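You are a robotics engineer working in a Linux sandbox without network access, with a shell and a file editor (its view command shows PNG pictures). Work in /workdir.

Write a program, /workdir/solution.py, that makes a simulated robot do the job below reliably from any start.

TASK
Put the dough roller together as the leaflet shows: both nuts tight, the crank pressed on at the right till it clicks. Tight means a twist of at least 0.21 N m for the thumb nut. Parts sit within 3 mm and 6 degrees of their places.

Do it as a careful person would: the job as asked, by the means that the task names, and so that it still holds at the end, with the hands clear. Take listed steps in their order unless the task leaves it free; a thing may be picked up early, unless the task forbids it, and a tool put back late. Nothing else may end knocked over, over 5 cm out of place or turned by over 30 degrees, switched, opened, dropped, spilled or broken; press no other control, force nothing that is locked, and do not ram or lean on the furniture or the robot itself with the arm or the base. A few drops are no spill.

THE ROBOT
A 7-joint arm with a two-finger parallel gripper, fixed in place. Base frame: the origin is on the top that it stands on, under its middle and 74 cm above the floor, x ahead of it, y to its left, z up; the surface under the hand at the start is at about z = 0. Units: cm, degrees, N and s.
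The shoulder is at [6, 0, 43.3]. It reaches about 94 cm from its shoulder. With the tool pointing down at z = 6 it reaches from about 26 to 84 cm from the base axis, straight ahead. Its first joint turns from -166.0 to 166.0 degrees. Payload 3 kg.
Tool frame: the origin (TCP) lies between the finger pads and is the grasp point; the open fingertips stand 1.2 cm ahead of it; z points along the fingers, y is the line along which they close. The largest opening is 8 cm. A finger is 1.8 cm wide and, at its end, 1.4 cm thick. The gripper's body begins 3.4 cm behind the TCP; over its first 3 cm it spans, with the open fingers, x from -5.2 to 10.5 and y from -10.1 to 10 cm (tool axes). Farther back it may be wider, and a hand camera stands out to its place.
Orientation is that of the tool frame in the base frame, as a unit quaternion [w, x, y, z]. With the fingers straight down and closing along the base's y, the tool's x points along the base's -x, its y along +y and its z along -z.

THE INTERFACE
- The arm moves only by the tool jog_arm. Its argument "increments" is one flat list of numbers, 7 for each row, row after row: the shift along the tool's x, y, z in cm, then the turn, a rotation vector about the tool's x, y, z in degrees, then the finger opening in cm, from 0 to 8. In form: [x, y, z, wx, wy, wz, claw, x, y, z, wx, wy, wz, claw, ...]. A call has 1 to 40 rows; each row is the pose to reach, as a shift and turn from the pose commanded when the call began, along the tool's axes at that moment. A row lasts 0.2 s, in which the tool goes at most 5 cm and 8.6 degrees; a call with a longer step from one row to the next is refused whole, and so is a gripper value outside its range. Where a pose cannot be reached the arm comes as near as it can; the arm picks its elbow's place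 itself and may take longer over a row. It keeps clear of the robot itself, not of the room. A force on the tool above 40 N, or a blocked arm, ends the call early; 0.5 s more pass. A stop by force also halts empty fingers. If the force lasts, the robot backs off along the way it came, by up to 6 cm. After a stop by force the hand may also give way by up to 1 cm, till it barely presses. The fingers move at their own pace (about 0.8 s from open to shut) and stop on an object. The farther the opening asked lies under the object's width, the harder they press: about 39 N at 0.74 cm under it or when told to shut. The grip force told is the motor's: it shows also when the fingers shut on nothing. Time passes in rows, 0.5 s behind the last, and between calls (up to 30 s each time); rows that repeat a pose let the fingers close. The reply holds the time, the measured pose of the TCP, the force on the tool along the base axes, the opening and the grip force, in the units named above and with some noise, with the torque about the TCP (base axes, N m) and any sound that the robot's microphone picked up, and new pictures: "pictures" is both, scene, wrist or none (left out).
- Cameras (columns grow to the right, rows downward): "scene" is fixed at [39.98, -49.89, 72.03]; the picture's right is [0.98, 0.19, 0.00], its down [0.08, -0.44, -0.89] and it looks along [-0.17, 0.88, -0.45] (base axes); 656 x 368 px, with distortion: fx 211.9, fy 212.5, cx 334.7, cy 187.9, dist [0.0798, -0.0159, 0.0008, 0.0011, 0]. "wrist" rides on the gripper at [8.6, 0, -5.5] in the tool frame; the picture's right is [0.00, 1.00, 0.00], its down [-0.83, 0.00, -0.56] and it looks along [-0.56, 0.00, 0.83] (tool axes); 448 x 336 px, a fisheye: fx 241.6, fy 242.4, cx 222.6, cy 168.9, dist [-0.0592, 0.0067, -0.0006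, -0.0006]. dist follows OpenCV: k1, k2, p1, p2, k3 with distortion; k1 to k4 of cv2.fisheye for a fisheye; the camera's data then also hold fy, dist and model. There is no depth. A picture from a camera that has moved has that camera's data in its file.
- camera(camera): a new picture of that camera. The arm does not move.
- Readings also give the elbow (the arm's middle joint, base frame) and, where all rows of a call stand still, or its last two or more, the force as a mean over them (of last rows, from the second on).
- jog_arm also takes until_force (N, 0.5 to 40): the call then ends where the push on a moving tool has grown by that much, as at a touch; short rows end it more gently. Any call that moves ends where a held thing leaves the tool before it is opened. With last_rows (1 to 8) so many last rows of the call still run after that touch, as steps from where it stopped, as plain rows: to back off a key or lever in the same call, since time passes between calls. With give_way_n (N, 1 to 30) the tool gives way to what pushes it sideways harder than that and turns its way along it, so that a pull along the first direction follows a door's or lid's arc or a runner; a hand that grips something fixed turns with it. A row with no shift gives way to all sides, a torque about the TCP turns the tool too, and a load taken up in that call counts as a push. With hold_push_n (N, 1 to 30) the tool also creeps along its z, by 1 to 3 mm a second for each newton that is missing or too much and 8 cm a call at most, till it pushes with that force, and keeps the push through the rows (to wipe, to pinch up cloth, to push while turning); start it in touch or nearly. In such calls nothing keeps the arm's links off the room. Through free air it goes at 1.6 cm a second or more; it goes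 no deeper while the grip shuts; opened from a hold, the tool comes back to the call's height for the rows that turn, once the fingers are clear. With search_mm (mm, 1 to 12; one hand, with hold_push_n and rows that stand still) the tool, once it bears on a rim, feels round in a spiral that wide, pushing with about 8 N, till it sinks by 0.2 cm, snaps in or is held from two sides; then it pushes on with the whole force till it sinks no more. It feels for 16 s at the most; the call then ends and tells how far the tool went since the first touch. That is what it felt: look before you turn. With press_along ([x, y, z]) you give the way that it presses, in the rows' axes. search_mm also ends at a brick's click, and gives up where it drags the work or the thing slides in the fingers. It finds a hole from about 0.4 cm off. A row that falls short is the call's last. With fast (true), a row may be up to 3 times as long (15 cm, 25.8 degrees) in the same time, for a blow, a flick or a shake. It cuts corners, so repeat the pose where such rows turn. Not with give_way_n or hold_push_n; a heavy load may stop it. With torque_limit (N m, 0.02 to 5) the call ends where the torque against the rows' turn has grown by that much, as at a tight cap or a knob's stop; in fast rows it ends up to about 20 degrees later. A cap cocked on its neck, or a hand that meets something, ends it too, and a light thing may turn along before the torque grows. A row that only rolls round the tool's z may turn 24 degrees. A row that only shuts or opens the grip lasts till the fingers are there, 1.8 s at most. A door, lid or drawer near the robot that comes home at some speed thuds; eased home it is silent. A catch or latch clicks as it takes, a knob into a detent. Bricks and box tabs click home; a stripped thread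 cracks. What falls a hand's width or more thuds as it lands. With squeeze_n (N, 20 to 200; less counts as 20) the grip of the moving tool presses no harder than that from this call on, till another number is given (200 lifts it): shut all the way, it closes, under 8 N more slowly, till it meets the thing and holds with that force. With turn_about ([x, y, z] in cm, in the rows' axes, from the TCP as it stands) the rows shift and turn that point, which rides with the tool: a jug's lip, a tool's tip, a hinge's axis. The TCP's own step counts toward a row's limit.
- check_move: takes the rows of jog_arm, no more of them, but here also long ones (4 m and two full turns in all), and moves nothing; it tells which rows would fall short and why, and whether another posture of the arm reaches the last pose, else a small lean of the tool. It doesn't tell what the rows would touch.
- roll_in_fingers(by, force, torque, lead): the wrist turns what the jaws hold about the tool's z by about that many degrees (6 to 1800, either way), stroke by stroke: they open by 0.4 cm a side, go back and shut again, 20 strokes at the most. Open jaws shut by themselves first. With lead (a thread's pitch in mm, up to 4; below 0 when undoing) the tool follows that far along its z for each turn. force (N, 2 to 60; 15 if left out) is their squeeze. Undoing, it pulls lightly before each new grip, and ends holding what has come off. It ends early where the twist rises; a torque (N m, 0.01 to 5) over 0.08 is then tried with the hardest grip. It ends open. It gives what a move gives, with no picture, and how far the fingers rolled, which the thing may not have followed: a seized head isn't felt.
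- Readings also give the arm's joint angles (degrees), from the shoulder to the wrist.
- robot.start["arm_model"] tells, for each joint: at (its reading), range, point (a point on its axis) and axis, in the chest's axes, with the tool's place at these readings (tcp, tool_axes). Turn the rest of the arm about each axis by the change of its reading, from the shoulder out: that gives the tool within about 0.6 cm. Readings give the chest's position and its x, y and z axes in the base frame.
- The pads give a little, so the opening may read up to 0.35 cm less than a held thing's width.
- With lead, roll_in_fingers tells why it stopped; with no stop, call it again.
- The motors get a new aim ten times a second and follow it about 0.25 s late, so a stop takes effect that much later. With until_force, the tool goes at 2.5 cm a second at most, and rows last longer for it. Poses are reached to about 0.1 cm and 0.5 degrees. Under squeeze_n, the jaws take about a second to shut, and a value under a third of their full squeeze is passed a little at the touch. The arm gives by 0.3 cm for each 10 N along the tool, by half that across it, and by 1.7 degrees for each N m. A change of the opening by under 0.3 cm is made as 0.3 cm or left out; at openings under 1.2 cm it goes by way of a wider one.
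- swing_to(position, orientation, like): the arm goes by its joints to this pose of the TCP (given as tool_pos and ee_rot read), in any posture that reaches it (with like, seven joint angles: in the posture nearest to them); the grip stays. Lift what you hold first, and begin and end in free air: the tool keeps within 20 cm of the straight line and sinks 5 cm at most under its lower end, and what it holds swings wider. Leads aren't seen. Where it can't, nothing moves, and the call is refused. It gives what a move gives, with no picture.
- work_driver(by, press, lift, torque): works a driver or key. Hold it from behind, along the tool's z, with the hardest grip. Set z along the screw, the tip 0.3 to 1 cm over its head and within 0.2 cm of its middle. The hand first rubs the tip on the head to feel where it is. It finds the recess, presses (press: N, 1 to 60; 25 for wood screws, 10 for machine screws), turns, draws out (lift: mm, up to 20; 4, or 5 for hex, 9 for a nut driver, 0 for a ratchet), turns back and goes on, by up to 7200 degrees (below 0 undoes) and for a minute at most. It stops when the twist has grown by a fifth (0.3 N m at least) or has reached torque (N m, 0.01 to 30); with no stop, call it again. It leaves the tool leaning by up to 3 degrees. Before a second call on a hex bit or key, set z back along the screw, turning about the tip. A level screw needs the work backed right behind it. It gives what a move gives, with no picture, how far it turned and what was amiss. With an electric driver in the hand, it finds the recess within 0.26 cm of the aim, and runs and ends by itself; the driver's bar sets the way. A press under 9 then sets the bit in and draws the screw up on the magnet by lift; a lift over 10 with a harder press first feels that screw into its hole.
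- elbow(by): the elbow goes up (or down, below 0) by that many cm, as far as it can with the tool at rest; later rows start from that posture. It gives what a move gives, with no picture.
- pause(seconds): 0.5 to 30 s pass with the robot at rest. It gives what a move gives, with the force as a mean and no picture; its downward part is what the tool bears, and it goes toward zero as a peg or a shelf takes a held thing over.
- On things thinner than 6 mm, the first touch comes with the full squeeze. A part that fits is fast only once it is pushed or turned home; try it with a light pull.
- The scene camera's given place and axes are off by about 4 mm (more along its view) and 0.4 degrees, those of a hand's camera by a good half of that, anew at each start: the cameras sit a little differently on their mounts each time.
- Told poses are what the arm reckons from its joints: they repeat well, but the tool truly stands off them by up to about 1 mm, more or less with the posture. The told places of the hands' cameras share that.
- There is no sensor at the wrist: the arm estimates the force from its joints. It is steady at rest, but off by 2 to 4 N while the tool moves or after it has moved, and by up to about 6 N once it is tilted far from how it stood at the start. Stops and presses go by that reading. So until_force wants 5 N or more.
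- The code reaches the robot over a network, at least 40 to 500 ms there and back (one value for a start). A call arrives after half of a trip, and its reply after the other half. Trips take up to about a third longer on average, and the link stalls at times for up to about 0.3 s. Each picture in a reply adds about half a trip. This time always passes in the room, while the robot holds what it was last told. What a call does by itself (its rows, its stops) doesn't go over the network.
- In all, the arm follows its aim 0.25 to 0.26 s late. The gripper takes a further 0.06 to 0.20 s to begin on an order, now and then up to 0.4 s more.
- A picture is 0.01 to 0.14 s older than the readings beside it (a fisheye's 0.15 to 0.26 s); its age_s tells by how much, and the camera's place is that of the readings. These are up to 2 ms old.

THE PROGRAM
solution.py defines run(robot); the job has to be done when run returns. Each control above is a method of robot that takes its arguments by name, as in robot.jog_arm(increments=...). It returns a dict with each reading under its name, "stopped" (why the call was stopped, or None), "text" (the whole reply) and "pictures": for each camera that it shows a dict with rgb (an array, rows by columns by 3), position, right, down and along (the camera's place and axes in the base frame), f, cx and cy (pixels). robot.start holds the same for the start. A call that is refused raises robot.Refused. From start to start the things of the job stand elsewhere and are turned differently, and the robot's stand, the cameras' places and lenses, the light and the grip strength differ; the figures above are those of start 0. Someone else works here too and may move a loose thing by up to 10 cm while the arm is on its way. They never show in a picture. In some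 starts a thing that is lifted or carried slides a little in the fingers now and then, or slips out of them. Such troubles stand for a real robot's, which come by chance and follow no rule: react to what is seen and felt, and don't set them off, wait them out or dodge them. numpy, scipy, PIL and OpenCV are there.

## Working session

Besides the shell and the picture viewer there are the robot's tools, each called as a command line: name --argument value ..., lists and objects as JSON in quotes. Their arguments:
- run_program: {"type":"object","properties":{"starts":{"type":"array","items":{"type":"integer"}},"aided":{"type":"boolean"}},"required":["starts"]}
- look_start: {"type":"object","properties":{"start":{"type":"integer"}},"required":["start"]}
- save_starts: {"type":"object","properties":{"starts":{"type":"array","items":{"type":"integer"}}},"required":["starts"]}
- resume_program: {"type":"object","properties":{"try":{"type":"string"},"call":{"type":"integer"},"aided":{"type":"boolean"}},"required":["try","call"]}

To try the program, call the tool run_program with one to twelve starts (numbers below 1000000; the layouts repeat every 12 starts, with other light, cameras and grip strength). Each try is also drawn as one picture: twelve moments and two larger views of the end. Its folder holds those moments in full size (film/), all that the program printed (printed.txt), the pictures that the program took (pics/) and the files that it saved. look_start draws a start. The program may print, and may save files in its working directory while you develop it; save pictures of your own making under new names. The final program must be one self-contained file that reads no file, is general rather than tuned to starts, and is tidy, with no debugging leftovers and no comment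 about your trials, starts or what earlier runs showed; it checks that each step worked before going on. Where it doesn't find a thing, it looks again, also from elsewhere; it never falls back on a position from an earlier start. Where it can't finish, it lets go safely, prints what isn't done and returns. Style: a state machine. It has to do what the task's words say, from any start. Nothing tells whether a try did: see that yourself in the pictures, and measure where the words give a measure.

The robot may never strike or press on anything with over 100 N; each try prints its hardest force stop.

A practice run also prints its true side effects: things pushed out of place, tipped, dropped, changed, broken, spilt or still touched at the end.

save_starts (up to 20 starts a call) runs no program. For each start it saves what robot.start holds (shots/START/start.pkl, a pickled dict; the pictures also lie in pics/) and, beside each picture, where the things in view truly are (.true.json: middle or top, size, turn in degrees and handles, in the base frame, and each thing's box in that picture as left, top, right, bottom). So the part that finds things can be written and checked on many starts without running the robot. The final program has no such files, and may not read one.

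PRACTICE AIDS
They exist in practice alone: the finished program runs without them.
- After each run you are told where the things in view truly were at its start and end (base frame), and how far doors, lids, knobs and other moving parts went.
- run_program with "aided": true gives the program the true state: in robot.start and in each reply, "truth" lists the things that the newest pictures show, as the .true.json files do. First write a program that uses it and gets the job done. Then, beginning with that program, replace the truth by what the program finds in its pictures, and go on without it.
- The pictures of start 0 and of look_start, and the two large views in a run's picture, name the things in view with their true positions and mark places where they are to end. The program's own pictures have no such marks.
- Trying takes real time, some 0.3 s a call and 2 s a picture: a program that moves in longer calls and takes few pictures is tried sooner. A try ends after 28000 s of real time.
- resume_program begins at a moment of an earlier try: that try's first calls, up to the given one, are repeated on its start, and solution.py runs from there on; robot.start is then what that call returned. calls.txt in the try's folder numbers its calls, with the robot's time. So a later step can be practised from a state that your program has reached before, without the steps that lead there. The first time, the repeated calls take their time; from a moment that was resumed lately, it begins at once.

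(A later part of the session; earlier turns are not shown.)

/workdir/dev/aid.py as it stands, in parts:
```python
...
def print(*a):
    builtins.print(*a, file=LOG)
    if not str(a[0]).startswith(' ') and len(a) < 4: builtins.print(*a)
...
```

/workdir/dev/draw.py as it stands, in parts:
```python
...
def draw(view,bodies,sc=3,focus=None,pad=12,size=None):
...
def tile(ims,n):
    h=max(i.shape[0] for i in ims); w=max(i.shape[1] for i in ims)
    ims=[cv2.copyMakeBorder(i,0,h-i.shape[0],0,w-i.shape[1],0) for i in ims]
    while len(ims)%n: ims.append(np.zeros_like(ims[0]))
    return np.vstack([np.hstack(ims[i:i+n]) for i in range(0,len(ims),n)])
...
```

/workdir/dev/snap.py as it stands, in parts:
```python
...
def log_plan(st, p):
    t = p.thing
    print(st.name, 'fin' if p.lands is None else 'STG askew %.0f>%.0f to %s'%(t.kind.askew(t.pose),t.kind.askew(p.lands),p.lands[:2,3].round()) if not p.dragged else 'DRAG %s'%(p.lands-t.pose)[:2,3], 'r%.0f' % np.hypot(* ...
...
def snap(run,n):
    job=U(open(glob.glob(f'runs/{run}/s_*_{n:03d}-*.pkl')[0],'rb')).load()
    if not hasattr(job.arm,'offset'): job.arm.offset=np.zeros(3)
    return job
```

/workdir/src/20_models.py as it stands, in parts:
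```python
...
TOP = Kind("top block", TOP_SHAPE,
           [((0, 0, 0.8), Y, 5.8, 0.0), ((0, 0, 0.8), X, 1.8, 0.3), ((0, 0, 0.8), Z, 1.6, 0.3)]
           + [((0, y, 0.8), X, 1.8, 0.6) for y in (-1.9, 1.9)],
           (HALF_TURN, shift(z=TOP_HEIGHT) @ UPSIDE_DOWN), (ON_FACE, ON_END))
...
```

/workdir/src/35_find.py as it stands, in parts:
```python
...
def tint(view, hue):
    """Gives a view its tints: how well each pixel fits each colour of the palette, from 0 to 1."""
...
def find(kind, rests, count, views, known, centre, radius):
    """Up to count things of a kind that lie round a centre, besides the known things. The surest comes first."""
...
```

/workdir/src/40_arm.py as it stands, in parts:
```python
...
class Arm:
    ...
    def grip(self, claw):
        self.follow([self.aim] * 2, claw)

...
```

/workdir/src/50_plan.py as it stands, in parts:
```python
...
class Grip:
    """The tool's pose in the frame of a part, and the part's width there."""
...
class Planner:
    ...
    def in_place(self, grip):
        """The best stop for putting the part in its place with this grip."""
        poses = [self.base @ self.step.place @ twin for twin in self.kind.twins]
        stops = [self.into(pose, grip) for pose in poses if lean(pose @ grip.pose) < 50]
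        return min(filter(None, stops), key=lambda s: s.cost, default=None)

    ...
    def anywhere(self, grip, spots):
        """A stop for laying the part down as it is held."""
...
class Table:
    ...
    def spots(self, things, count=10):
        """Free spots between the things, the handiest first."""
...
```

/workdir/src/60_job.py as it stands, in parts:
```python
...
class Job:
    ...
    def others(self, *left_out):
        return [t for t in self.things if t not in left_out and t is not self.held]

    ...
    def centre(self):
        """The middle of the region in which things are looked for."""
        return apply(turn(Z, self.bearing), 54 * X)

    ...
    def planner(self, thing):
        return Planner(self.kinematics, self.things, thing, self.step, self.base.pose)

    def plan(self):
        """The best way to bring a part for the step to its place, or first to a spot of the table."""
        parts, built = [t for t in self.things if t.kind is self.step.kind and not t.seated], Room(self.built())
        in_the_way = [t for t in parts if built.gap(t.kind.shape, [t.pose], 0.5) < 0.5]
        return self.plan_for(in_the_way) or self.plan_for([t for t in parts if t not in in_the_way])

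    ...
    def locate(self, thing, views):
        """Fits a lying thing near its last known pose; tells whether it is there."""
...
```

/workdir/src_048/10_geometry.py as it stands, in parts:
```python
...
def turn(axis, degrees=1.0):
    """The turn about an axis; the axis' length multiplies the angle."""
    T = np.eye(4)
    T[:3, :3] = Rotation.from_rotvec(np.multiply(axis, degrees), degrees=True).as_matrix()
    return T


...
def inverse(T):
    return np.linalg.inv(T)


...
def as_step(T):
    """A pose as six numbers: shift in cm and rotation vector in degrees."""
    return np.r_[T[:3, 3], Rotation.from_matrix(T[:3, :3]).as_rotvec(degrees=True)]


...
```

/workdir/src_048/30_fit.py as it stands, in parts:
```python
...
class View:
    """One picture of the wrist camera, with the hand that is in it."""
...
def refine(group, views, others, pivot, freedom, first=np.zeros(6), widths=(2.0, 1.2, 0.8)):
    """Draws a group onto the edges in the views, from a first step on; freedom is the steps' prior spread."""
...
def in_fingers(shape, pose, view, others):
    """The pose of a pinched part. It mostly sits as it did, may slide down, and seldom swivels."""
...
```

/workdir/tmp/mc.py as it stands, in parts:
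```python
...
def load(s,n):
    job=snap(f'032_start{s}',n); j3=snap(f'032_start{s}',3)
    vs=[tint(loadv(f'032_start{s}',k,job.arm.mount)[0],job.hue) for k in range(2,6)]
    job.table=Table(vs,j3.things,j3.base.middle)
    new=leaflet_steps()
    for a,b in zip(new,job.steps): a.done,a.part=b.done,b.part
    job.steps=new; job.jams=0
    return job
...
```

View /workdir/runs/055_start115/film.png

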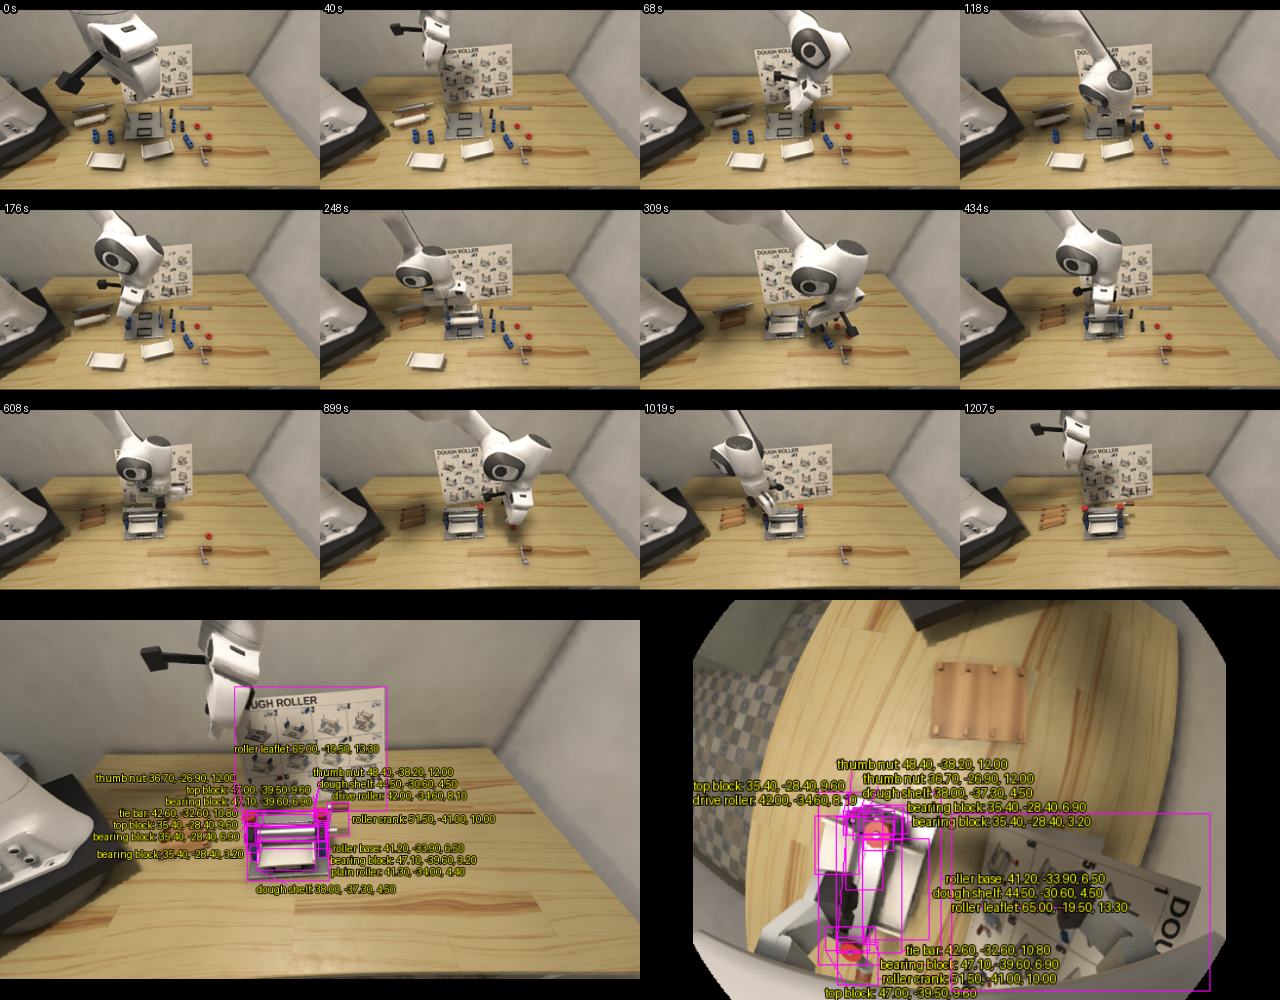

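```bash
cd /workdir; cp solution.py solution_055.py; rm -rf src_055; cp -r src src_055; ls runs/055_start110 runs/055_start110/pics | head -20; ls runs/055_start110/pics/*.png | tail -75 | xargs -n1 basename | cut -c1-3 | tr '\n' ' '; tail -3 runs/055_start110/calls.txt; cat runs/055_start110/printed.txt | head -20
```

```text
runs/055_start110:
calls.txt
film
film.png
pics
printed.txt
solution.py

runs/055_start110/pics:
000_scene.json
000_scene.png
000_wrist.json
000_wrist.png
003_wrist.json
003_wrist.png
008_wrist.json
008_wrist.png
013_wrist.json
013_wrist.png
019_wrist.json
201 205 210 216 222 226 231 237 242 247 255 258 262 265 268 271 274 278 281 286 291 295 301 307 311 315 318 322 325 328 331 334 337 341 344 348 351 354 357 361 364 367 370 373 376 378 381 385 388 391 393 396 399 402 405 407 410 413 417 420 422 425 428 431 434 436 439 442 445 449 451 454 457 460 463 416 850.5 s jog_arm
417 851.8 s jog_arm
418 859.5 s jog_arm
Trouble in 'carry': the held thing left the tool; the commanded pose is now the measured one
Trouble in 'insert': the left top block does not go in
Trouble in 'insert': the left top block does not go in
Trouble in 'carry': there is no place for the top block
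Trouble in 'carry': there is no place for the top block
Trouble in 'carry': there is no place for the top block
Trouble in 'carry': there is no place for the top block
Trouble in 'carry': there is no place for the top block
Trouble in 'carry': there is no place for the top block
Trouble in 'carry': there is no place for the top block
Trouble in laying down: there is no place for the top block
Not done: left top block, tie bar, right thumb nut, left thumb nut, crank
```

```bash
cd /workdir && python - <<'E'
import cv2,glob,numpy as np
def sheet(fs,out,cols=4,sc=0.85):
    ims=[]
    for f in fs:
        im=cv2.resize(cv2.imread(f),None,fx=sc,fy=sc); cv2.putText(im,f.split('/')[-1][:3],(5,20),0,.6,(0,255,255),2); ims.append(im)
    while len(ims)%cols: ims.append(ims[0]*0)
    cv2.imwrite(out,np.vstack([np.hstack(ims[i:i+cols]) for i in range(0,len(ims),cols)]))
sheet([f'runs/055_start110/pics/{n}_wrist.png' for n in (242,247,268,271,274,278,281,286,291,295,301,307)],'tmp/a.png')
fs=sorted(glob.glob('runs/055_start115/pics/*wrist.png'))[-8:-4]; sheet(fs,'tmp/b.png',2,1.3)
E
```

```text
(no output)
```

View /workdir/tmp/a.png

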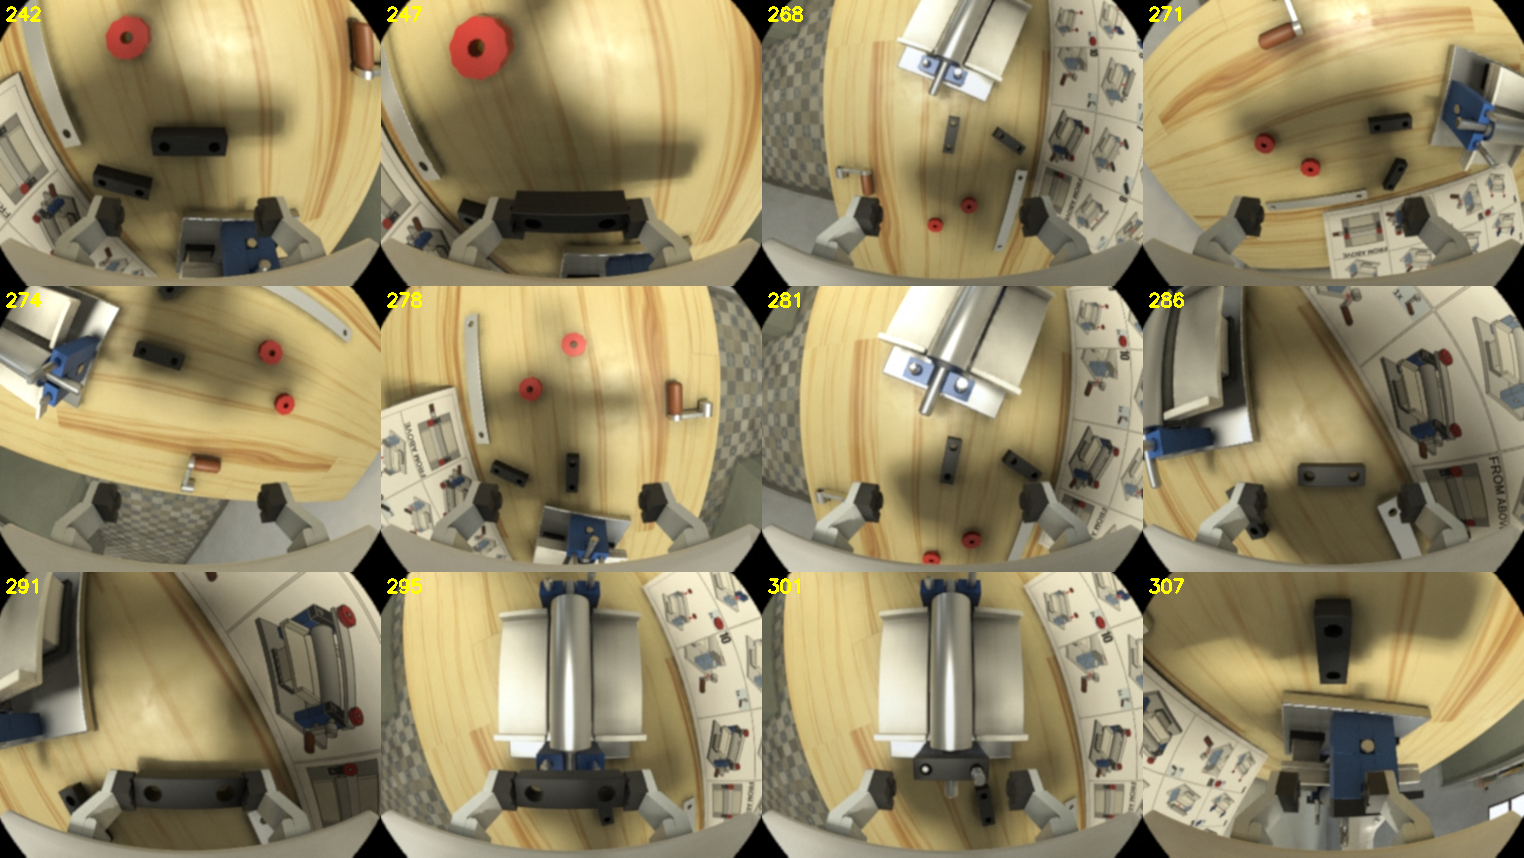

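View /workdir/tmp/b.png

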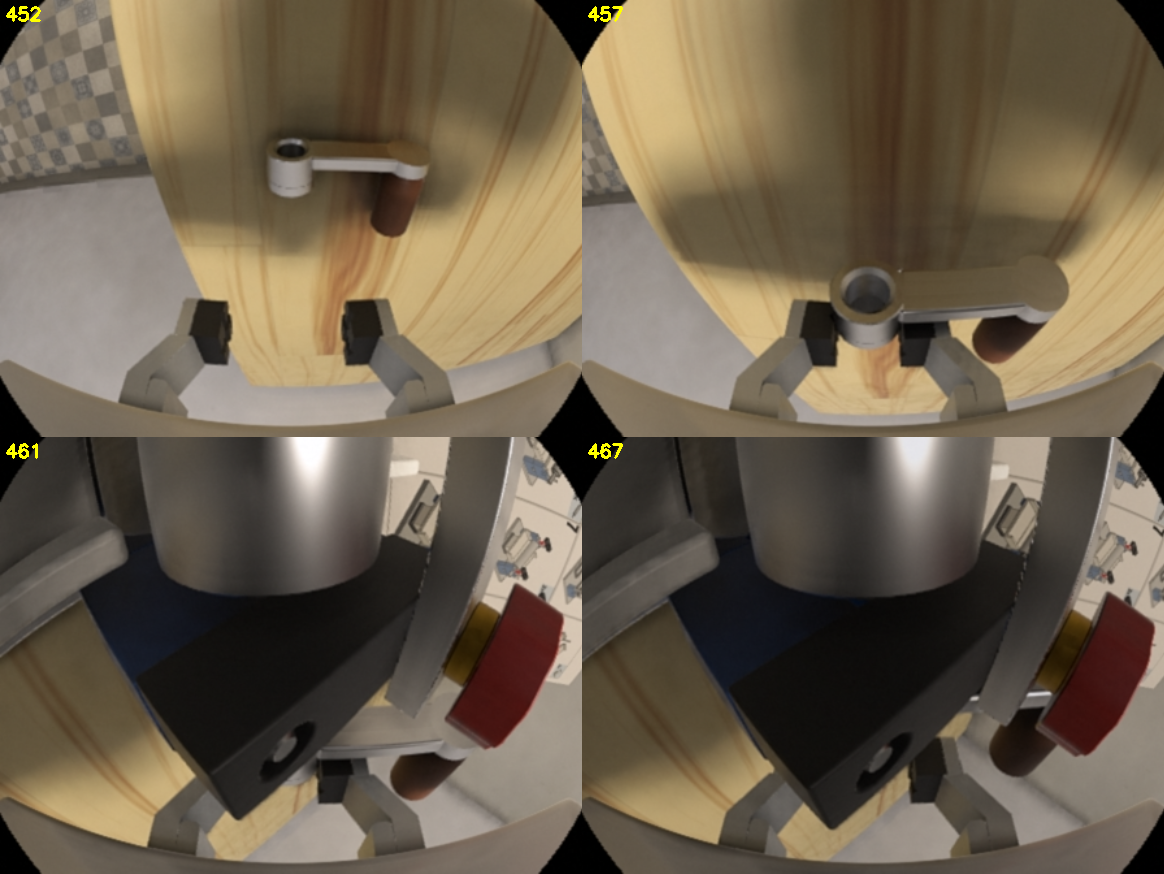

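```bash
cd /workdir && python - <<'E'
import cv2,glob,numpy as np
def sheet(fs,out,cols=4,sc=0.85):
    ims=[]
    for f in fs:
        im=cv2.resize(cv2.imread(f),None,fx=sc,fy=sc); cv2.putText(im,f.split('/')[-1][:3],(5,20),0,.6,(0,255,255),2); ims.append(im)
    while len(ims)%cols: ims.append(ims[0]*0)
    cv2.imwrite(out,np.vstack([np.hstack(ims[i:i+cols]) for i in range(0,len(ims),cols)]))
sheet([f'runs/055_start110/pics/{n}_wrist.png' for n in (311,315,318,322,325,328,331,334)],'tmp/a.png')
E
sh build.sh dev/aid.py; sed -n '/^def in_fingers/,/^def /p' src/30_fit.py src/35_find.py
```

```text
def in_fingers(shape, pose, view, others):
    """The pose of a pinched part. It mostly sits as it did, may slide down, and seldom swivels."""
    def best_of(guesses, play):
        fits = [(refine([(shape, T)], [view], others, view.tool, [play, 0.1, play, 0.6, 0.7, 0.5]), T, doubt)
                for T, doubt in guesses]
        fit, T, doubt = max(fits, key=lambda entry: entry[0].merit - entry[2])
        note("held", "sup %.2f seen %.0f merit %.2f doubt %.2f" % (fit.support, fit.seen, fit.merit, doubt))
        return fit.merit - doubt, fit.move @ T

    level = np.cross(view.tool[:3, 1], Z)
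    slides = [(0, down) for down in (-0.6, *steps(0.4, 2.4, 0.4))] + list(grid((-0.5, 0.5), (0.6, 1.2)))
    best = max(best_of([(pose, 0.0)], 0.1),
               best_of([(shift(*(aside * level - down * Z)) @ pose, 0.08 + 0.1 * (aside != 0 or down < 0))
                        for aside, down in slides], 0.25), key=lambda entry: entry[0])
    if best[0] < 0.4:
        swivelled = best_of([(view.tool @ turn(Y, angle) @ inverse(view.tool) @ pose, abs(angle) / 300)
                             for angle in steps(-45, 45, np.degrees(0.5 / shape.radius))], 0.25)
        if swivelled[0] > max(0.55, best[0] + 0.25):
            best = swivelled
    return best[1]


def calibrate(views, bodies, mount):
```

View /workdir/tmp/a.png

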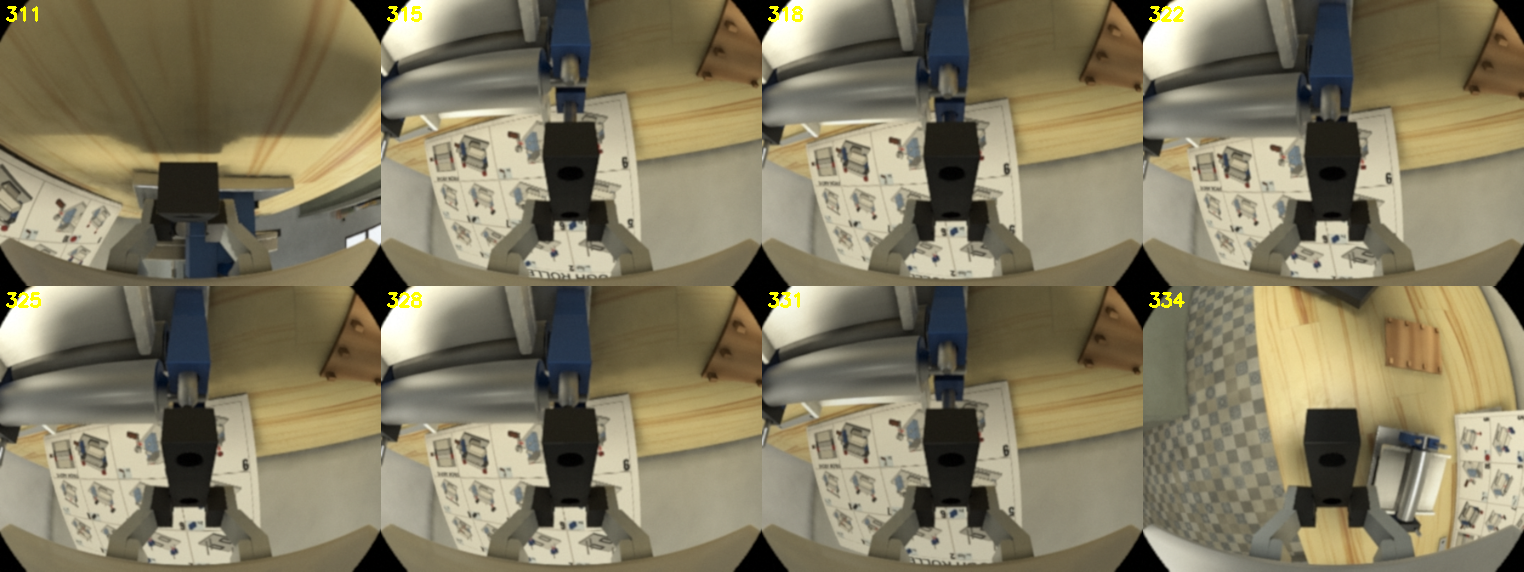

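run_program --starts '[110,115]'

```text
start 110: the program ran to its end; ended at 1230 s after 408 calls; force stops 0; side effects: none; picture: runs/056_start110/film.png
truly, at the start (base frame, cm): roller base middle [41.3, -34.6, 6.5], turned -65.0 degrees; bearing block middle [27.8, -27.4, 1.9], turned -32.0 degrees; bearing block middle [19.9, -21.4, 1.9], turned -74.0 degrees; bearing block middle [48.1, -53.5, 1.9], turned -17.0 degrees; bearing block middle [55.4, -57.8, 1.9], turned -48.0 degrees; plain roller middle [24.7, -11.1, 2.3], turned 31.0 degrees; drive roller middle [32.3, -7.7, 2.3], turned -149.0 degrees; dough shelf middle [18.8, -41.7, 3.1], turned -50.0 degrees; top block middle [59.4, -41.2, 0.8], turned -76.0 degrees; dough shelf middle [38.2, -55.8, 3.1], turned -59.0 degrees; top block middle [56.2, -48.6, 0.8], turned -60.0 degrees; tie bar middle [71.4, -49.9, 0.4], turned -49.0 degrees; thumb nut middle [62.8, -61.3, 0.8], turned -37.0 degrees; thumb nut middle [63.7, -53.8, 0.8], turned -71.0 degrees; roller crank middle [46.3, -66.6, 1.1], turned 45.0 degrees
truly, at the end (base frame, cm): roller base middle [41.3, -34.6, 6.5], turned -65.0 degrees; bearing block middle [37.9, -27.2, 3.2], turned -65.0 degrees; bearing block middle [38.0, -27.3, 6.9], turned 115.0 degrees; plain roller middle [41.4, -34.7, 4.4], turned 25.0 degrees; drive roller middle [41.8, -35.5, 8.1], turned -155.0 degrees; dough shelf middle [45.6, -32.7, 4.5], turned 115.0 degrees; top block middle [38.0, -27.3, 9.6], turned -66.0 degrees; dough shelf middle [37.1, -36.6, 4.5], turned 115.0 degrees; top block middle [44.7, -42.0, 9.6], turned -65.0 degrees; tie bar middle [43.1, -33.9, 10.8], turned 114.0 degrees; thumb nut middle [39.7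, -26.5, 12.0], turned -33.0 degrees; thumb nut middle [46.4, -41.2, 12.0], turned 166.0 degrees; roller crank middle [46.5, -45.8, 5.3], turned 26.0 degrees; roller rest middle [28.3, -9.0, 0.8], turned -59.0 degrees; roller leaflet middle [66.3, -25.2, 13.3], turned -47.0 degrees
The dough roller is put together: both nuts are tight and the crank has clicked on.

start 115: the program ran to its end; ended at 1142 s after 391 calls; force stops 0; side effects: none; picture: runs/056_start115/film.png
truly, at the start (base frame, cm): roller base middle [41.2, -33.9, 6.5], turned -44.0 degrees; bearing block middle [25.8, -27.8, 1.9], turned -26.0 degrees; bearing block middle [21.4, -22.5, 1.9], turned -24.0 degrees; bearing block middle [48.5, -55.5, 1.9], turned -22.0 degrees; bearing block middle [50.3, -45.4, 1.9], turned -53.0 degrees; plain roller middle [24.2, -12.4, 2.3], turned 61.0 degrees; drive roller middle [29.0, -5.7, 2.3], turned -119.0 degrees; dough shelf middle [19.6, -37.1, 3.1], turned -51.0 degrees; top block middle [53.7, -48.5, 0.8], turned -49.0 degrees; dough shelf middle [35.8, -48.6, 3.1], turned -34.0 degrees; top block middle [56.1, -39.2, 0.8], turned -55.0 degrees; tie bar middle [69.0, -46.5, 0.4], turned -48.0 degrees; thumb nut middle [57.8, -60.9, 0.8], turned -24.0 degrees; thumb nut middle [58.8, -54.0, 0.8], turned -18.0 degrees; roller crank middle [49.6, -64.7, 1.1], turned 44.0 degrees
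truly, at the end (base frame, cm): roller base middle [41.2, -33.9, 6.5], turned -44.0 degrees; bearing block middle [47.1, -39.5, 3.2], turned -44.0 degrees; bearing block middle [35.4, -28.3, 3.2], turned -44.0 degrees; bearing block middle [47.1, -39.6, 6.9], turned 136.0 degrees; bearing block middle [35.5, -28.3, 6.9], turned -44.0 degrees; plain roller middle [41.3, -33.9, 4.4], turned 46.0 degrees; drive roller middle [42.0, -34.6, 8.1], turned -134.0 degrees; dough shelf middle [38.0, -37.3, 4.5], turned 136.0 degrees; top block middle [47.0, -39.6, 9.6], turned -43.0 degrees; dough shelf middle [44.5, -30.6, 4.5], turned -44.0 degrees; top block middle [35.5, -28.3, 9.6], turned -44.0 degrees; tie bar middle [42.6, -32.6, 10.8], turned 136.0 degrees; thumb nut middle [36.7, -26.9, 12.0], turned 0.0 degrees; thumb nut middle [48.4, -38.2, 12.0], turned 157.0 degrees; roller crank middle [51.6, -41.1, 10.0], turned 46.0 degrees; roller leaflet middle [65.0, -19.5, 13.3], turned -36.0 degrees
The dough roller is put together: both nuts are tight and the crank has clicked on.
```

```bash
cd /workdir && cat runs/055_start110/pics/311_wrist.json | tr -d ' \n' | cut -c1-600; echo; grep -n -A16 "^class View" src/30_fit.py; ls runs/056_start110/s_* | sed 's/.*s_//' | sort -n | sed -n '68,100p' | tr '\n' ' '; grep "^left top\|^right top\|^crank" runs/056_start11*/log.txt; sed -n 268,300p runs/055_start110/calls.txt | tr '\n' ';'
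```

```text
{"position":[56.96,-54.29,4.34],"right":[-0.805,-0.5933,-0.0022],"down":[-0.2407,0.3232,0.9153],"along":[-0.5423,0.7373,-0.4029],"f":241.6,"cx":222.6,"cy":168.9,"fy":242.4,"dist":[-0.0592,0.0067,-0.0006,-0.0006],"model":"fisheye","age_s":0.187}

22:class View:
23-    """One picture of the wrist camera, with the hand that is in it."""
24-
25-    def __init__(self, picture, opening, mount):
26-        self.rgb = np.ascontiguousarray(picture["rgb"])
27-        self.smooth = cv2.GaussianBlur(self.rgb.astype(np.float32), (0, 0), 0.6)
28-        self.focus, self.axis = np.array([picture["f"], picture["fy"]]), np.array([picture["cx"], picture["cy"]])
29-        self.distortion = np.r_[1, picture["dist"]]
30-        self.told = frame(picture["right"], picture["down"], picture["along"], picture["position"])
31-        self.tool = self.told @ inverse(CAMERA)
32-        self.hand = [(hand_shape(opening), self.tool)]
33-        self.remount(mount)
34-
35-    def remount(self, mount):
36-        """Corrects the told place of the camera by the error of its mount."""
37-        self.pose = self.told @ mount
38-        self.eye = self.pose[:3, 3]
408.7_068-grasp.pkl 417.6_069-carry.pkl 427.2_070-align.pkl 429.7_071-insert.pkl 434.2_072-withdraw.pkl 436.6_073-verify.pkl 437.4_074-finish_step.pkl 437.4_075-choose.pkl 437.4_076-approach.pkl 450.5_077-grasp.pkl 459.2_078-carry.pkl 464.9_079-align.pkl 467.2_080-insert.pkl 487.4_081-withdraw.pkl 490.5_082-verify.pkl 491.4_083-finish_step.pkl 491.4_084-choose.pkl 491.4_085-approach.pkl 504.6_086-grasp.pkl 513.5_087-carry.pkl 520.3_088-align.pkl 522.5_089-insert.pkl 537.0_090-withdraw.pkl 540.0_091-verify.pkl 540.8_092-finish_step.pkl 540.8_093-choose.pkl 540.8_094-approach.pkl 556.5_095-drag.pkl 576.9_096-choose.pkl 576.9_097-approach.pkl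 594.5_098-drag.pkl 609.7_099-choose.pkl 609.7_100-approach.pkl runs/056_start110/log.txt:right top block fin r74 w 5.8 [ 0.   -0.    1.45] lean 0 cam+0 short 0.0 cost 0.3 0.0 0.4
runs/056_start110/log.txt:left top block fin r72 w 5.8 [0.  0.  1.7] lean 22 cam+1 short 0.0 cost 0.8 0.6 0.4
runs/056_start110/log.txt:crank fin r81 w 2.14 [2.8  5.5  0.36] lean 0 cam+0 short 0.0 cost 3.2 0.1 0.1
runs/056_start115/log.txt:right top block fin r72 w 5.8 [-0.   -0.    1.45] lean 0 cam+0 short 0.0 cost 0.3 0.0 0.4
runs/056_start115/log.txt:left top block fin r68 w 5.8 [-0.  -0.   1.7] lean 22 cam-1 short 0.0 cost 0.8 0.1 0.4
runs/056_start115/log.txt:crank fin r82 w 2.16 [1.93 0.   0.85] lean 12 cam-1 short 0.0 cost 1.8 0.2 2.4
268 604.5 s jog_arm;269 605.8 s jog_arm;270 609.5 s swing_to;271 613.2 s jog_arm;272 614.1 s jog_arm;273 615.4 s jog_arm;274 617.0 s jog_arm;275 617.9 s jog_arm;276 625.7 s jog_arm;277 626.9 s jog_arm;278 627.9 s jog_arm;279 632.4 s jog_arm;280 633.6 s jog_arm;281 634.5 s jog_arm;282 640.0 s jog_arm;283 641.2 s jog_arm;284 642.1 s jog_arm;285 646.4 s jog_arm;286 647.9 s jog_arm;287 648.8 s jog_arm;288 650.4 s jog_arm;289 654.8 s swing_to;290 655.7 s jog_arm;291 656.8 s jog_arm;292 658.4 s swing_to;293 659.3 s jog_arm;294 660.4 s jog_arm;295 661.9 s swing_to;296 662.9 s jog_arm;297 663.9 s jog_arm;298 665.6 s swing_to;299 666.5 s jog_arm;300 668.7 s jog_arm;
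```

```bash
cd /workdir && cat > tmp/c1.py <<'E'
exec(open('dev/snap.py').read())
def pv(n,opening,job):
    p=json.load(open(f'runs/055_start110/pics/{n}_wrist.json')); p['rgb']=cv2.imread(f'runs/055_start110/pics/{n}_wrist.png')[...,::-1]
    return tint(View(p,opening,job.arm.mount),job.hue)
job=snap('056_start110',84); job.step=next(s for s in job.steps if not s.done)
top=[t for t in job.things if t.kind is TOP and not t.seated][0]
vs=[pv(n,8.,job) for n in (268,271,274,278,281)]
top.pose=find(TOP,TOP.rests[:1],1,vs,job.others(top),job.centre(),48)[0].pose; print(top.pose)
p=job.plan(); log_plan(job.step,p); print(p.grip.pose)
v=pv(307,3.6,job); print(job.locate(top,[v])); grip=p.grip
job.held=top; job.grip=grip; job.in_hand=inverse(grip.pose); ims=[]
for n in (311,315,318,322,325,328,331,334,337,341):
    v=pv(n,1.76,job); others=[t.body for t in job.others()]
    pose=in_fingers(TOP.shape,v.tool@job.in_hand,v,others); job.in_hand=inverse(v.tool)@pose
    print(n,as_step(job.in_hand@grip.pose),job.in_hand[:3,3])
    ims.append(draw(v,[(TOP.shape,pose)],focus=0,pad=45,size=(300,330)))
cv2.imwrite('tmp/a.png',tile(ims,5))
pickle.dump((top.pose,grip.pose,job.in_hand),open('tmp/c1.pkl','wb'))
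E
python tmp/c1.py
```

```text
    found top block 2.07 [ 59.34 -41.29   0.8 ] yaw -76 [ 0. -0.  1.]
[[  0.24   0.97   0.    59.34]
 [ -0.97   0.24   0.   -41.29]
 [  0.    -0.     1.     0.  ]
 [  0.     0.     0.     1.  ]]
left top block fin r72 w 5.8 [ 0.  -0.   1.7] lean 22 cam-1 short 0.0 out [0. 0. 7.] cost 0.8 0.6 0.4
[[ 0.93  0.   -0.37  0.  ]
 [ 0.   -1.    0.   -0.  ]
 [-0.37  0.   -0.93  1.7 ]
 [ 0.    0.    0.    1.  ]]
    locate top block sup 0.01 seen 78 [ 0.03  0.03  0.    0.   -0.    0.03] match -0.00
False
    held sup 0.16 seen 76 merit 0.17 doubt 0.00
    held sup 0.32 seen 77 merit 0.29 doubt 0.08
    held sup 0.25 seen 75 merit 0.22 doubt 0.03
311 [ 0.54 -0.    1.29 -0.05 -0.18  0.04] [1.17 0.   2.87]
    held sup 0.02 seen 76 merit 0.04 doubt 0.00
    held sup 0.22 seen 103 merit 0.20 doubt 0.08
    held sup 0.12 seen 83 merit 0.13 doubt 0.00
315 [ 1.96 -0.09  3.19  0.18 -0.05 -0.08] [ 2.59 -0.09  4.76]
    held sup 0.22 seen 102 merit 0.20 doubt 0.00
    held sup 0.04 seen 71 merit 0.12 doubt 0.08
    held sup 0.22 seen 101 merit 0.20 doubt 0.00
318 [ 1.96 -0.11  3.21  0.31 -0.08 -0.2 ] [ 2.6  -0.12  4.79]
    held sup 0.13 seen 75 merit 0.13 doubt 0.00
    held sup 0.08 seen 44 merit 0.13 doubt 0.08
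    held sup 0.16 seen 74 merit 0.15 doubt 0.00
322 [ 1.93 -0.13  3.18  0.37 -0.1  -0.24] [ 2.56 -0.14  4.75]
    held sup 0.16 seen 74 merit 0.15 doubt 0.00
    held sup 0.10 seen 46 merit 0.13 doubt 0.08
    held sup 0.15 seen 73 merit 0.15 doubt 0.00
325 [ 1.93 -0.18  3.15  0.57 -0.01 -0.38] [ 2.57 -0.2   4.73]
    held sup 0.16 seen 73 merit 0.16 doubt 0.00
    held sup 0.11 seen 45 merit 0.13 doubt 0.08
    held sup 0.15 seen 72 merit 0.16 doubt 0.00
328 [ 1.93 -0.17  3.16  0.61 -0.   -0.42] [ 2.56 -0.19  4.74]
    held sup 0.25 seen 102 merit 0.21 doubt 0.00
    held sup 0.14 seen 101 merit 0.15 doubt 0.08
    held sup 0.24 seen 102 merit 0.21 doubt 0.00
331 [ 1.93 -0.15  3.17  0.52  0.02 -0.35] [ 2.57 -0.17  4.75]
    held sup 0.24 seen 107 merit 0.18 doubt 0.00
    held sup 0.34 seen 91 merit 0.26 doubt 0.08
    held sup 0.25 seen 105 merit 0.20 doubt 0.00
334 [ 1.9  -0.31  3.2   0.85 -0.11 -0.5 ] [ 2.53 -0.34  4.78]
    held sup 0.22 seen 107 merit 0.16 doubt 0.00
    held sup 0.24 seen 101 merit 0.18 doubt 0.08
    held sup 0.22 seen 106 merit 0.17 doubt 0.00
337 [ 1.91 -0.33  3.21  0.86 -0.1  -0.49] [ 2.54 -0.36  4.79]
    held sup 0.24 seen 107 merit 0.18 doubt 0.00
    held sup 0.31 seen 93 merit 0.25 doubt 0.08
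    held sup 0.23 seen 107 merit 0.18 doubt 0.00
341 [ 1.9  -0.35  3.21  0.87 -0.11 -0.46] [ 2.54 -0.38  4.79]
```

View /workdir/tmp/a.png

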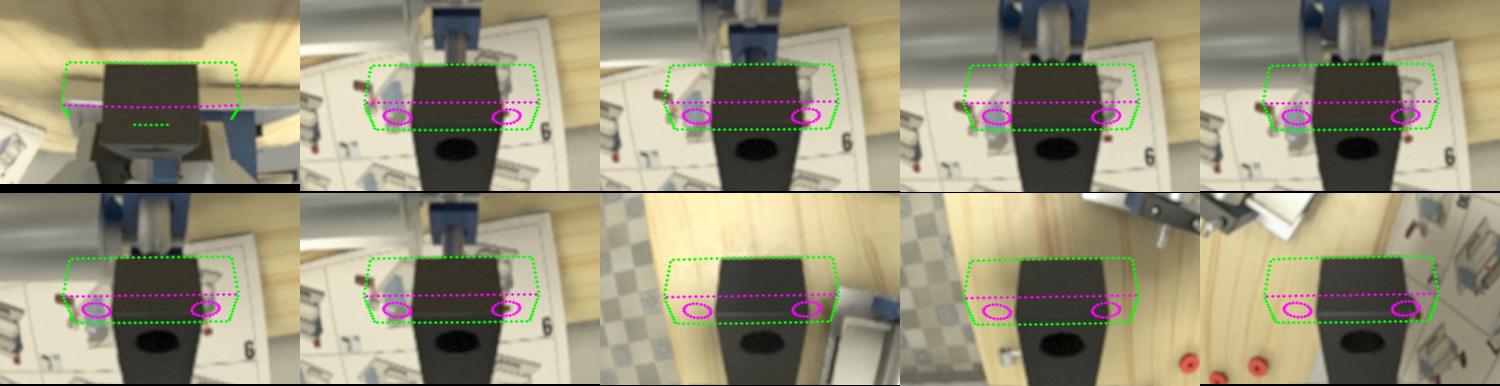

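```bash
cd /workdir && sed -i "s|^top.pose=find(TOP,TOP.rests\[:1\],1,vs,job.others(top),job.centre(),48)\[0\].pose|top.pose=min(find(TOP,TOP.rests[:1],2,vs,job.others(top),job.centre(),48),key=lambda t:t.middle[1]).pose|; s|^p=job.plan();|top.failed_grips=[]; p=job.plan();|" tmp/c1.py && python tmp/c1.py
```

```text
    found top block 2.07 [ 59.34 -41.29   0.8 ] yaw -76 [ 0. -0.  1.]
    found top block 1.99 [ 52.12 -47.61   0.8 ] yaw 37 [0. 0. 1.]
[[  0.8   -0.6    0.    52.12]
 [  0.6    0.8   -0.   -47.61]
 [  0.     0.     1.     0.  ]
 [  0.     0.     0.     1.  ]]
left top block fin r71 w 1.8 [0.   1.9  1.74] lean 32 cam-1 short 0.3 out [0. 0. 7.] cost 1.6 0.0 0.8
[[ 0.   -1.    0.    0.  ]
 [-0.85  0.    0.53  1.9 ]
 [-0.53  0.   -0.85  1.74]
 [ 0.    0.    0.    1.  ]]
    locate top block sup 0.86 seen 96 [-0.02 -0.07 -0.    0.    0.   -0.05] match 0.76
True
    held sup 0.83 seen 58 merit 0.74 doubt 0.00
    held sup 0.53 seen 56 merit 0.39 doubt 0.08
311 [-0.03  0.03 -0.11  0.03 -0.26  0.07] [2.51 0.03 0.38]
    held sup 0.53 seen 59 merit 0.44 doubt 0.00
    held sup 0.65 seen 63 merit 0.50 doubt 0.08
315 [ 0.06 -0.04 -0.09 -0.09 -0.71 -0.05] [ 2.59 -0.04  0.41]
    held sup 0.53 seen 59 merit 0.43 doubt 0.00
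    held sup 0.62 seen 65 merit 0.50 doubt 0.08
318 [ 0.09 -0.04 -0.12 -0.12 -0.83 -0.04] [ 2.62 -0.04  0.39]
    held sup 0.48 seen 58 merit 0.39 doubt 0.00
    held sup 0.59 seen 63 merit 0.50 doubt 0.08
322 [ 0.63  0.06  1.13 -0.03 -1.14  0.11] [3.15 0.06 1.65]
    held sup 0.58 seen 66 merit 0.51 doubt 0.00
    held sup 0.52 seen 67 merit 0.44 doubt 0.08
325 [ 0.61  0.06  1.13  0.01 -1.33  0.04] [3.13 0.07 1.66]
    held sup 0.60 seen 63 merit 0.51 doubt 0.00
    held sup 0.51 seen 66 merit 0.43 doubt 0.08
328 [ 0.6   0.06  1.13  0.05 -1.48 -0.05] [3.12 0.06 1.66]
    held sup 0.67 seen 66 merit 0.52 doubt 0.00
    held sup 0.43 seen 70 merit 0.37 doubt 0.08
331 [ 0.6   0.07  1.12  0.09 -1.68 -0.09] [3.12 0.06 1.67]
    held sup 0.69 seen 67 merit 0.54 doubt 0.00
    held sup 0.72 seen 66 merit 0.54 doubt 0.08
334 [ 0.59  0.06  1.11  0.12 -1.81 -0.14] [3.1  0.06 1.66]
    held sup 0.67 seen 67 merit 0.51 doubt 0.00
    held sup 0.70 seen 67 merit 0.52 doubt 0.08
337 [ 0.59  0.07  1.1   0.14 -1.93 -0.18] [3.11 0.06 1.66]
    held sup 0.63 seen 68 merit 0.51 doubt 0.00
    held sup 0.68 seen 67 merit 0.51 doubt 0.08
341 [ 0.59  0.07  1.08  0.17 -2.05 -0.22] [3.11 0.06 1.65]
```

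View /workdir/tmp/a.png

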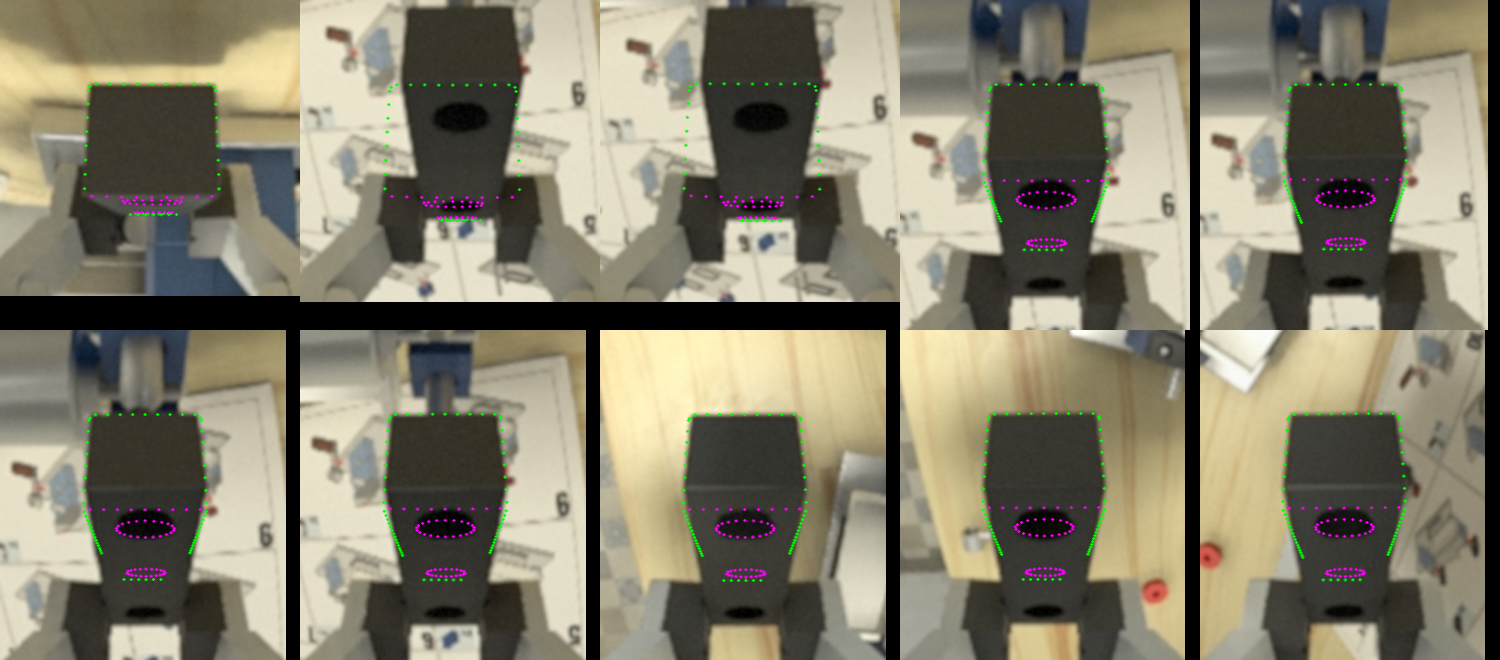

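```bash
cd /workdir && cat > tmp/c2.py <<'E'
exec(open('dev/snap.py').read())
def pv(n,opening,job):
    p=json.load(open(f'runs/055_start110/pics/{n}_wrist.json')); p['rgb']=cv2.imread(f'runs/055_start110/pics/{n}_wrist.png')[...,::-1]
    return tint(View(p,opening,job.arm.mount),job.hue)
job=snap('056_start110',84); job.step=next(s for s in job.steps if not s.done)
top=[t for t in job.things if t.kind is TOP and not t.seated][0]
top.pose,gp,ih=pickle.load(open('tmp/c1.pkl','rb')); job.held=top
pl=job.planner(top); spots=job.table.spots(job.others()); print(len(spots))
for g in (gp,inverse(ih)):
    print(pl.anywhere(Grip(g,1.8,0),spots), pl.in_place(Grip(g,1.8,0)))
for n in (315,322,334):
  v=pv(n,1.76,job); others=[t.body for t in job.others()]; pose=v.tool@inverse(gp)
  for a in range(-45,46,9):
    T=v.tool@turn(Y,a)@inverse(v.tool)@pose
    for free in (0.7,4):
        f=refine([(TOP.shape,T)],[v],others,v.tool,[.25,.1,.25,.6,free,.5])
        if f.merit>.5: print(n,a,free,'%.2f %.2f'%(f.merit,f.support),f.step)
E
python tmp/c2.py; sed -n '/^class Fit/,/^def search/p' src/30_fit.py | head -70
```

```text
10
<__main__.Stop object at 0x7f79815182d0> <__main__.Stop object at 0x7f7983828350>
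None <__main__.Stop object at 0x7f7983828350>
315 -36 4 0.61 0.73 [ 0.37  0.06 -0.36  0.06 11.26  0.16]
315 -27 0.7 0.56 0.70 [ 0.37  0.06 -0.43  0.03  0.59  0.17]
315 -27 4 0.68 0.76 [ 0.35  0.06 -0.11  0.13  6.45  0.14]
322 -36 4 0.68 0.76 [ 0.36  0.06 -0.11  0.07 15.38  0.14]
322 -27 0.7 0.52 0.62 [ 0.37  0.06 -0.48  0.03  0.4   0.12]
322 -27 4 0.79 0.85 [0.35 0.05 0.07 0.12 9.05 0.15]
322 -18 0.7 0.80 0.85 [0.36 0.05 0.07 0.14 0.12 0.14]
322 -18 4 0.65 0.77 [0.34 0.05 0.08 0.08 0.43 0.17]
334 -36 4 0.72 0.79 [ 0.37  0.05 -0.12  0.1  15.28  0.08]
334 -27 0.7 0.57 0.69 [ 0.37  0.05 -0.51  0.06  0.3   0.06]
334 -27 4 0.84 0.91 [0.35 0.05 0.07 0.12 9.22 0.09]
334 -18 0.7 0.84 0.91 [0.35 0.05 0.06 0.14 0.22 0.07]
334 -18 4 0.59 0.71 [0.3  0.05 0.1  0.07 1.21 0.11]
class Fit:
    """A group's step in the frame of its pivot and the same as a move in the room.

    seen is how much of its outline the views should show, and support the share of that which they do.
    merit is that share with the faint creases counted in; it is less where little is seen.
    evidence is how much more of the edges is found than missed."""

    def __init__(self, step, pivot, found, outline, weight):
        self.step, self.seen = step, outline.sum()
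        self.support, self.merit = outline @ found / (self.seen + 1e-6), weight @ found / (weight.sum() + 5)
        self.evidence, self.move = weight @ (found - 0.5), pivot @ from_step(step) @ inverse(pivot)


def refine(group, views, others, pivot, freedom, first=np.zeros(6), widths=(2.0, 1.2, 0.8)):
    """Draws a group onto the edges in the views, from a first step on; freedom is the steps' prior spread."""
    stiffness = np.diag(1 / np.maximum(freedom, 1e-4) ** 2)
    total = np.array(first, float)
    for width in widths:
        here = pivot @ from_step(total)
        edges = edges_of(group, views, others, here @ inverse(pivot), 2 * width + 2)
        motion = np.vstack([e.motion(here) for e in edges])
        weight = np.concatenate([e.weight for e in edges])
        offsets, firm = (np.vstack(a) for a in zip(*[e.peaks() for e in edges]))
        step = np.zeros(6)
        for _ in range(8):
            target, trust = pull(offsets, firm, motion @ step, width)
            weighted = motion.T * (weight * trust * EDGE_TRUST)
            step = np.linalg.solve(weighted @ motion + stiffness, weighted @ target - stiffness @ (total - first))
        total += step
    found = (firm * (np.abs(offsets - (motion @ step)[:, None]) < 1.0)).max(1, initial=0)
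    return Fit(total, pivot, found, np.concatenate([e.length * e.contrast for e in edges]), weight)


def settle(group, views, others, pivot, freedom, spans):
    """Fits a group from where it is thought to be, unless a search finds a place that fits clearly better."""
    near = refine(group, views, others, pivot, freedom)
    first = search(group, views, others, pivot, spans)
    if all(abs(first[i] - near.step[i]) < pitch for i, (_, pitch) in spans.items()):
        return near
    far = refine(group, views, others, pivot, freedom, first)
    return far if far.support - near.support > 0.06 + 2 / (min(near.seen, far.seen) + 1) else near


def in_fingers(shape, pose, view, others):
    """The pose of a pinched part. It mostly sits as it did, may slide down, and seldom swivels."""
    def best_of(guesses, play):
        fits = [(refine([(shape, T)], [view], others, view.tool, [play, 0.1, play, 0.6, 0.7, 0.5]), T, doubt)
                for T, doubt in guesses]
        fit, T, doubt = max(fits, key=lambda entry: entry[0].merit - entry[2])
        note("held", "sup %.2f seen %.0f merit %.2f doubt %.2f" % (fit.support, fit.seen, fit.merit, doubt))
        return fit.merit - doubt, fit.move @ T

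    level = np.cross(view.tool[:3, 1], Z)
    slides = [(0, down) for down in (-0.6, *steps(0.4, 2.4, 0.4))] + list(grid((-0.5, 0.5), (0.6, 1.2)))
    best = max(best_of([(pose, 0.0)], 0.1),
               best_of([(shift(*(aside * level - down * Z)) @ pose, 0.08 + 0.1 * (aside != 0 or down < 0))
                        for aside, down in slides], 0.25), key=lambda entry: entry[0])
    if best[0] < 0.4:
        swivelled = best_of([(view.tool @ turn(Y, angle) @ inverse(view.tool) @ pose, abs(angle) / 300)
                             for angle in steps(-45, 45, np.degrees(0.5 / shape.radius))], 0.25)
        if swivelled[0] > max(0.55, best[0] + 0.25):
            best = swivelled
    return best[1]


def calibrate(views, bodies, mount):
    """Finds the error of the wrist camera's mount from views of resting bodies.

    Returns it with the bodies' poses. The arm's own error is allowed for in each view."""
    spreads = [[0.25] * 3 + [0.3] * 3] + [[1, 1, 0.005, 0.01, 0.01, 3]] * len(bodies)
```

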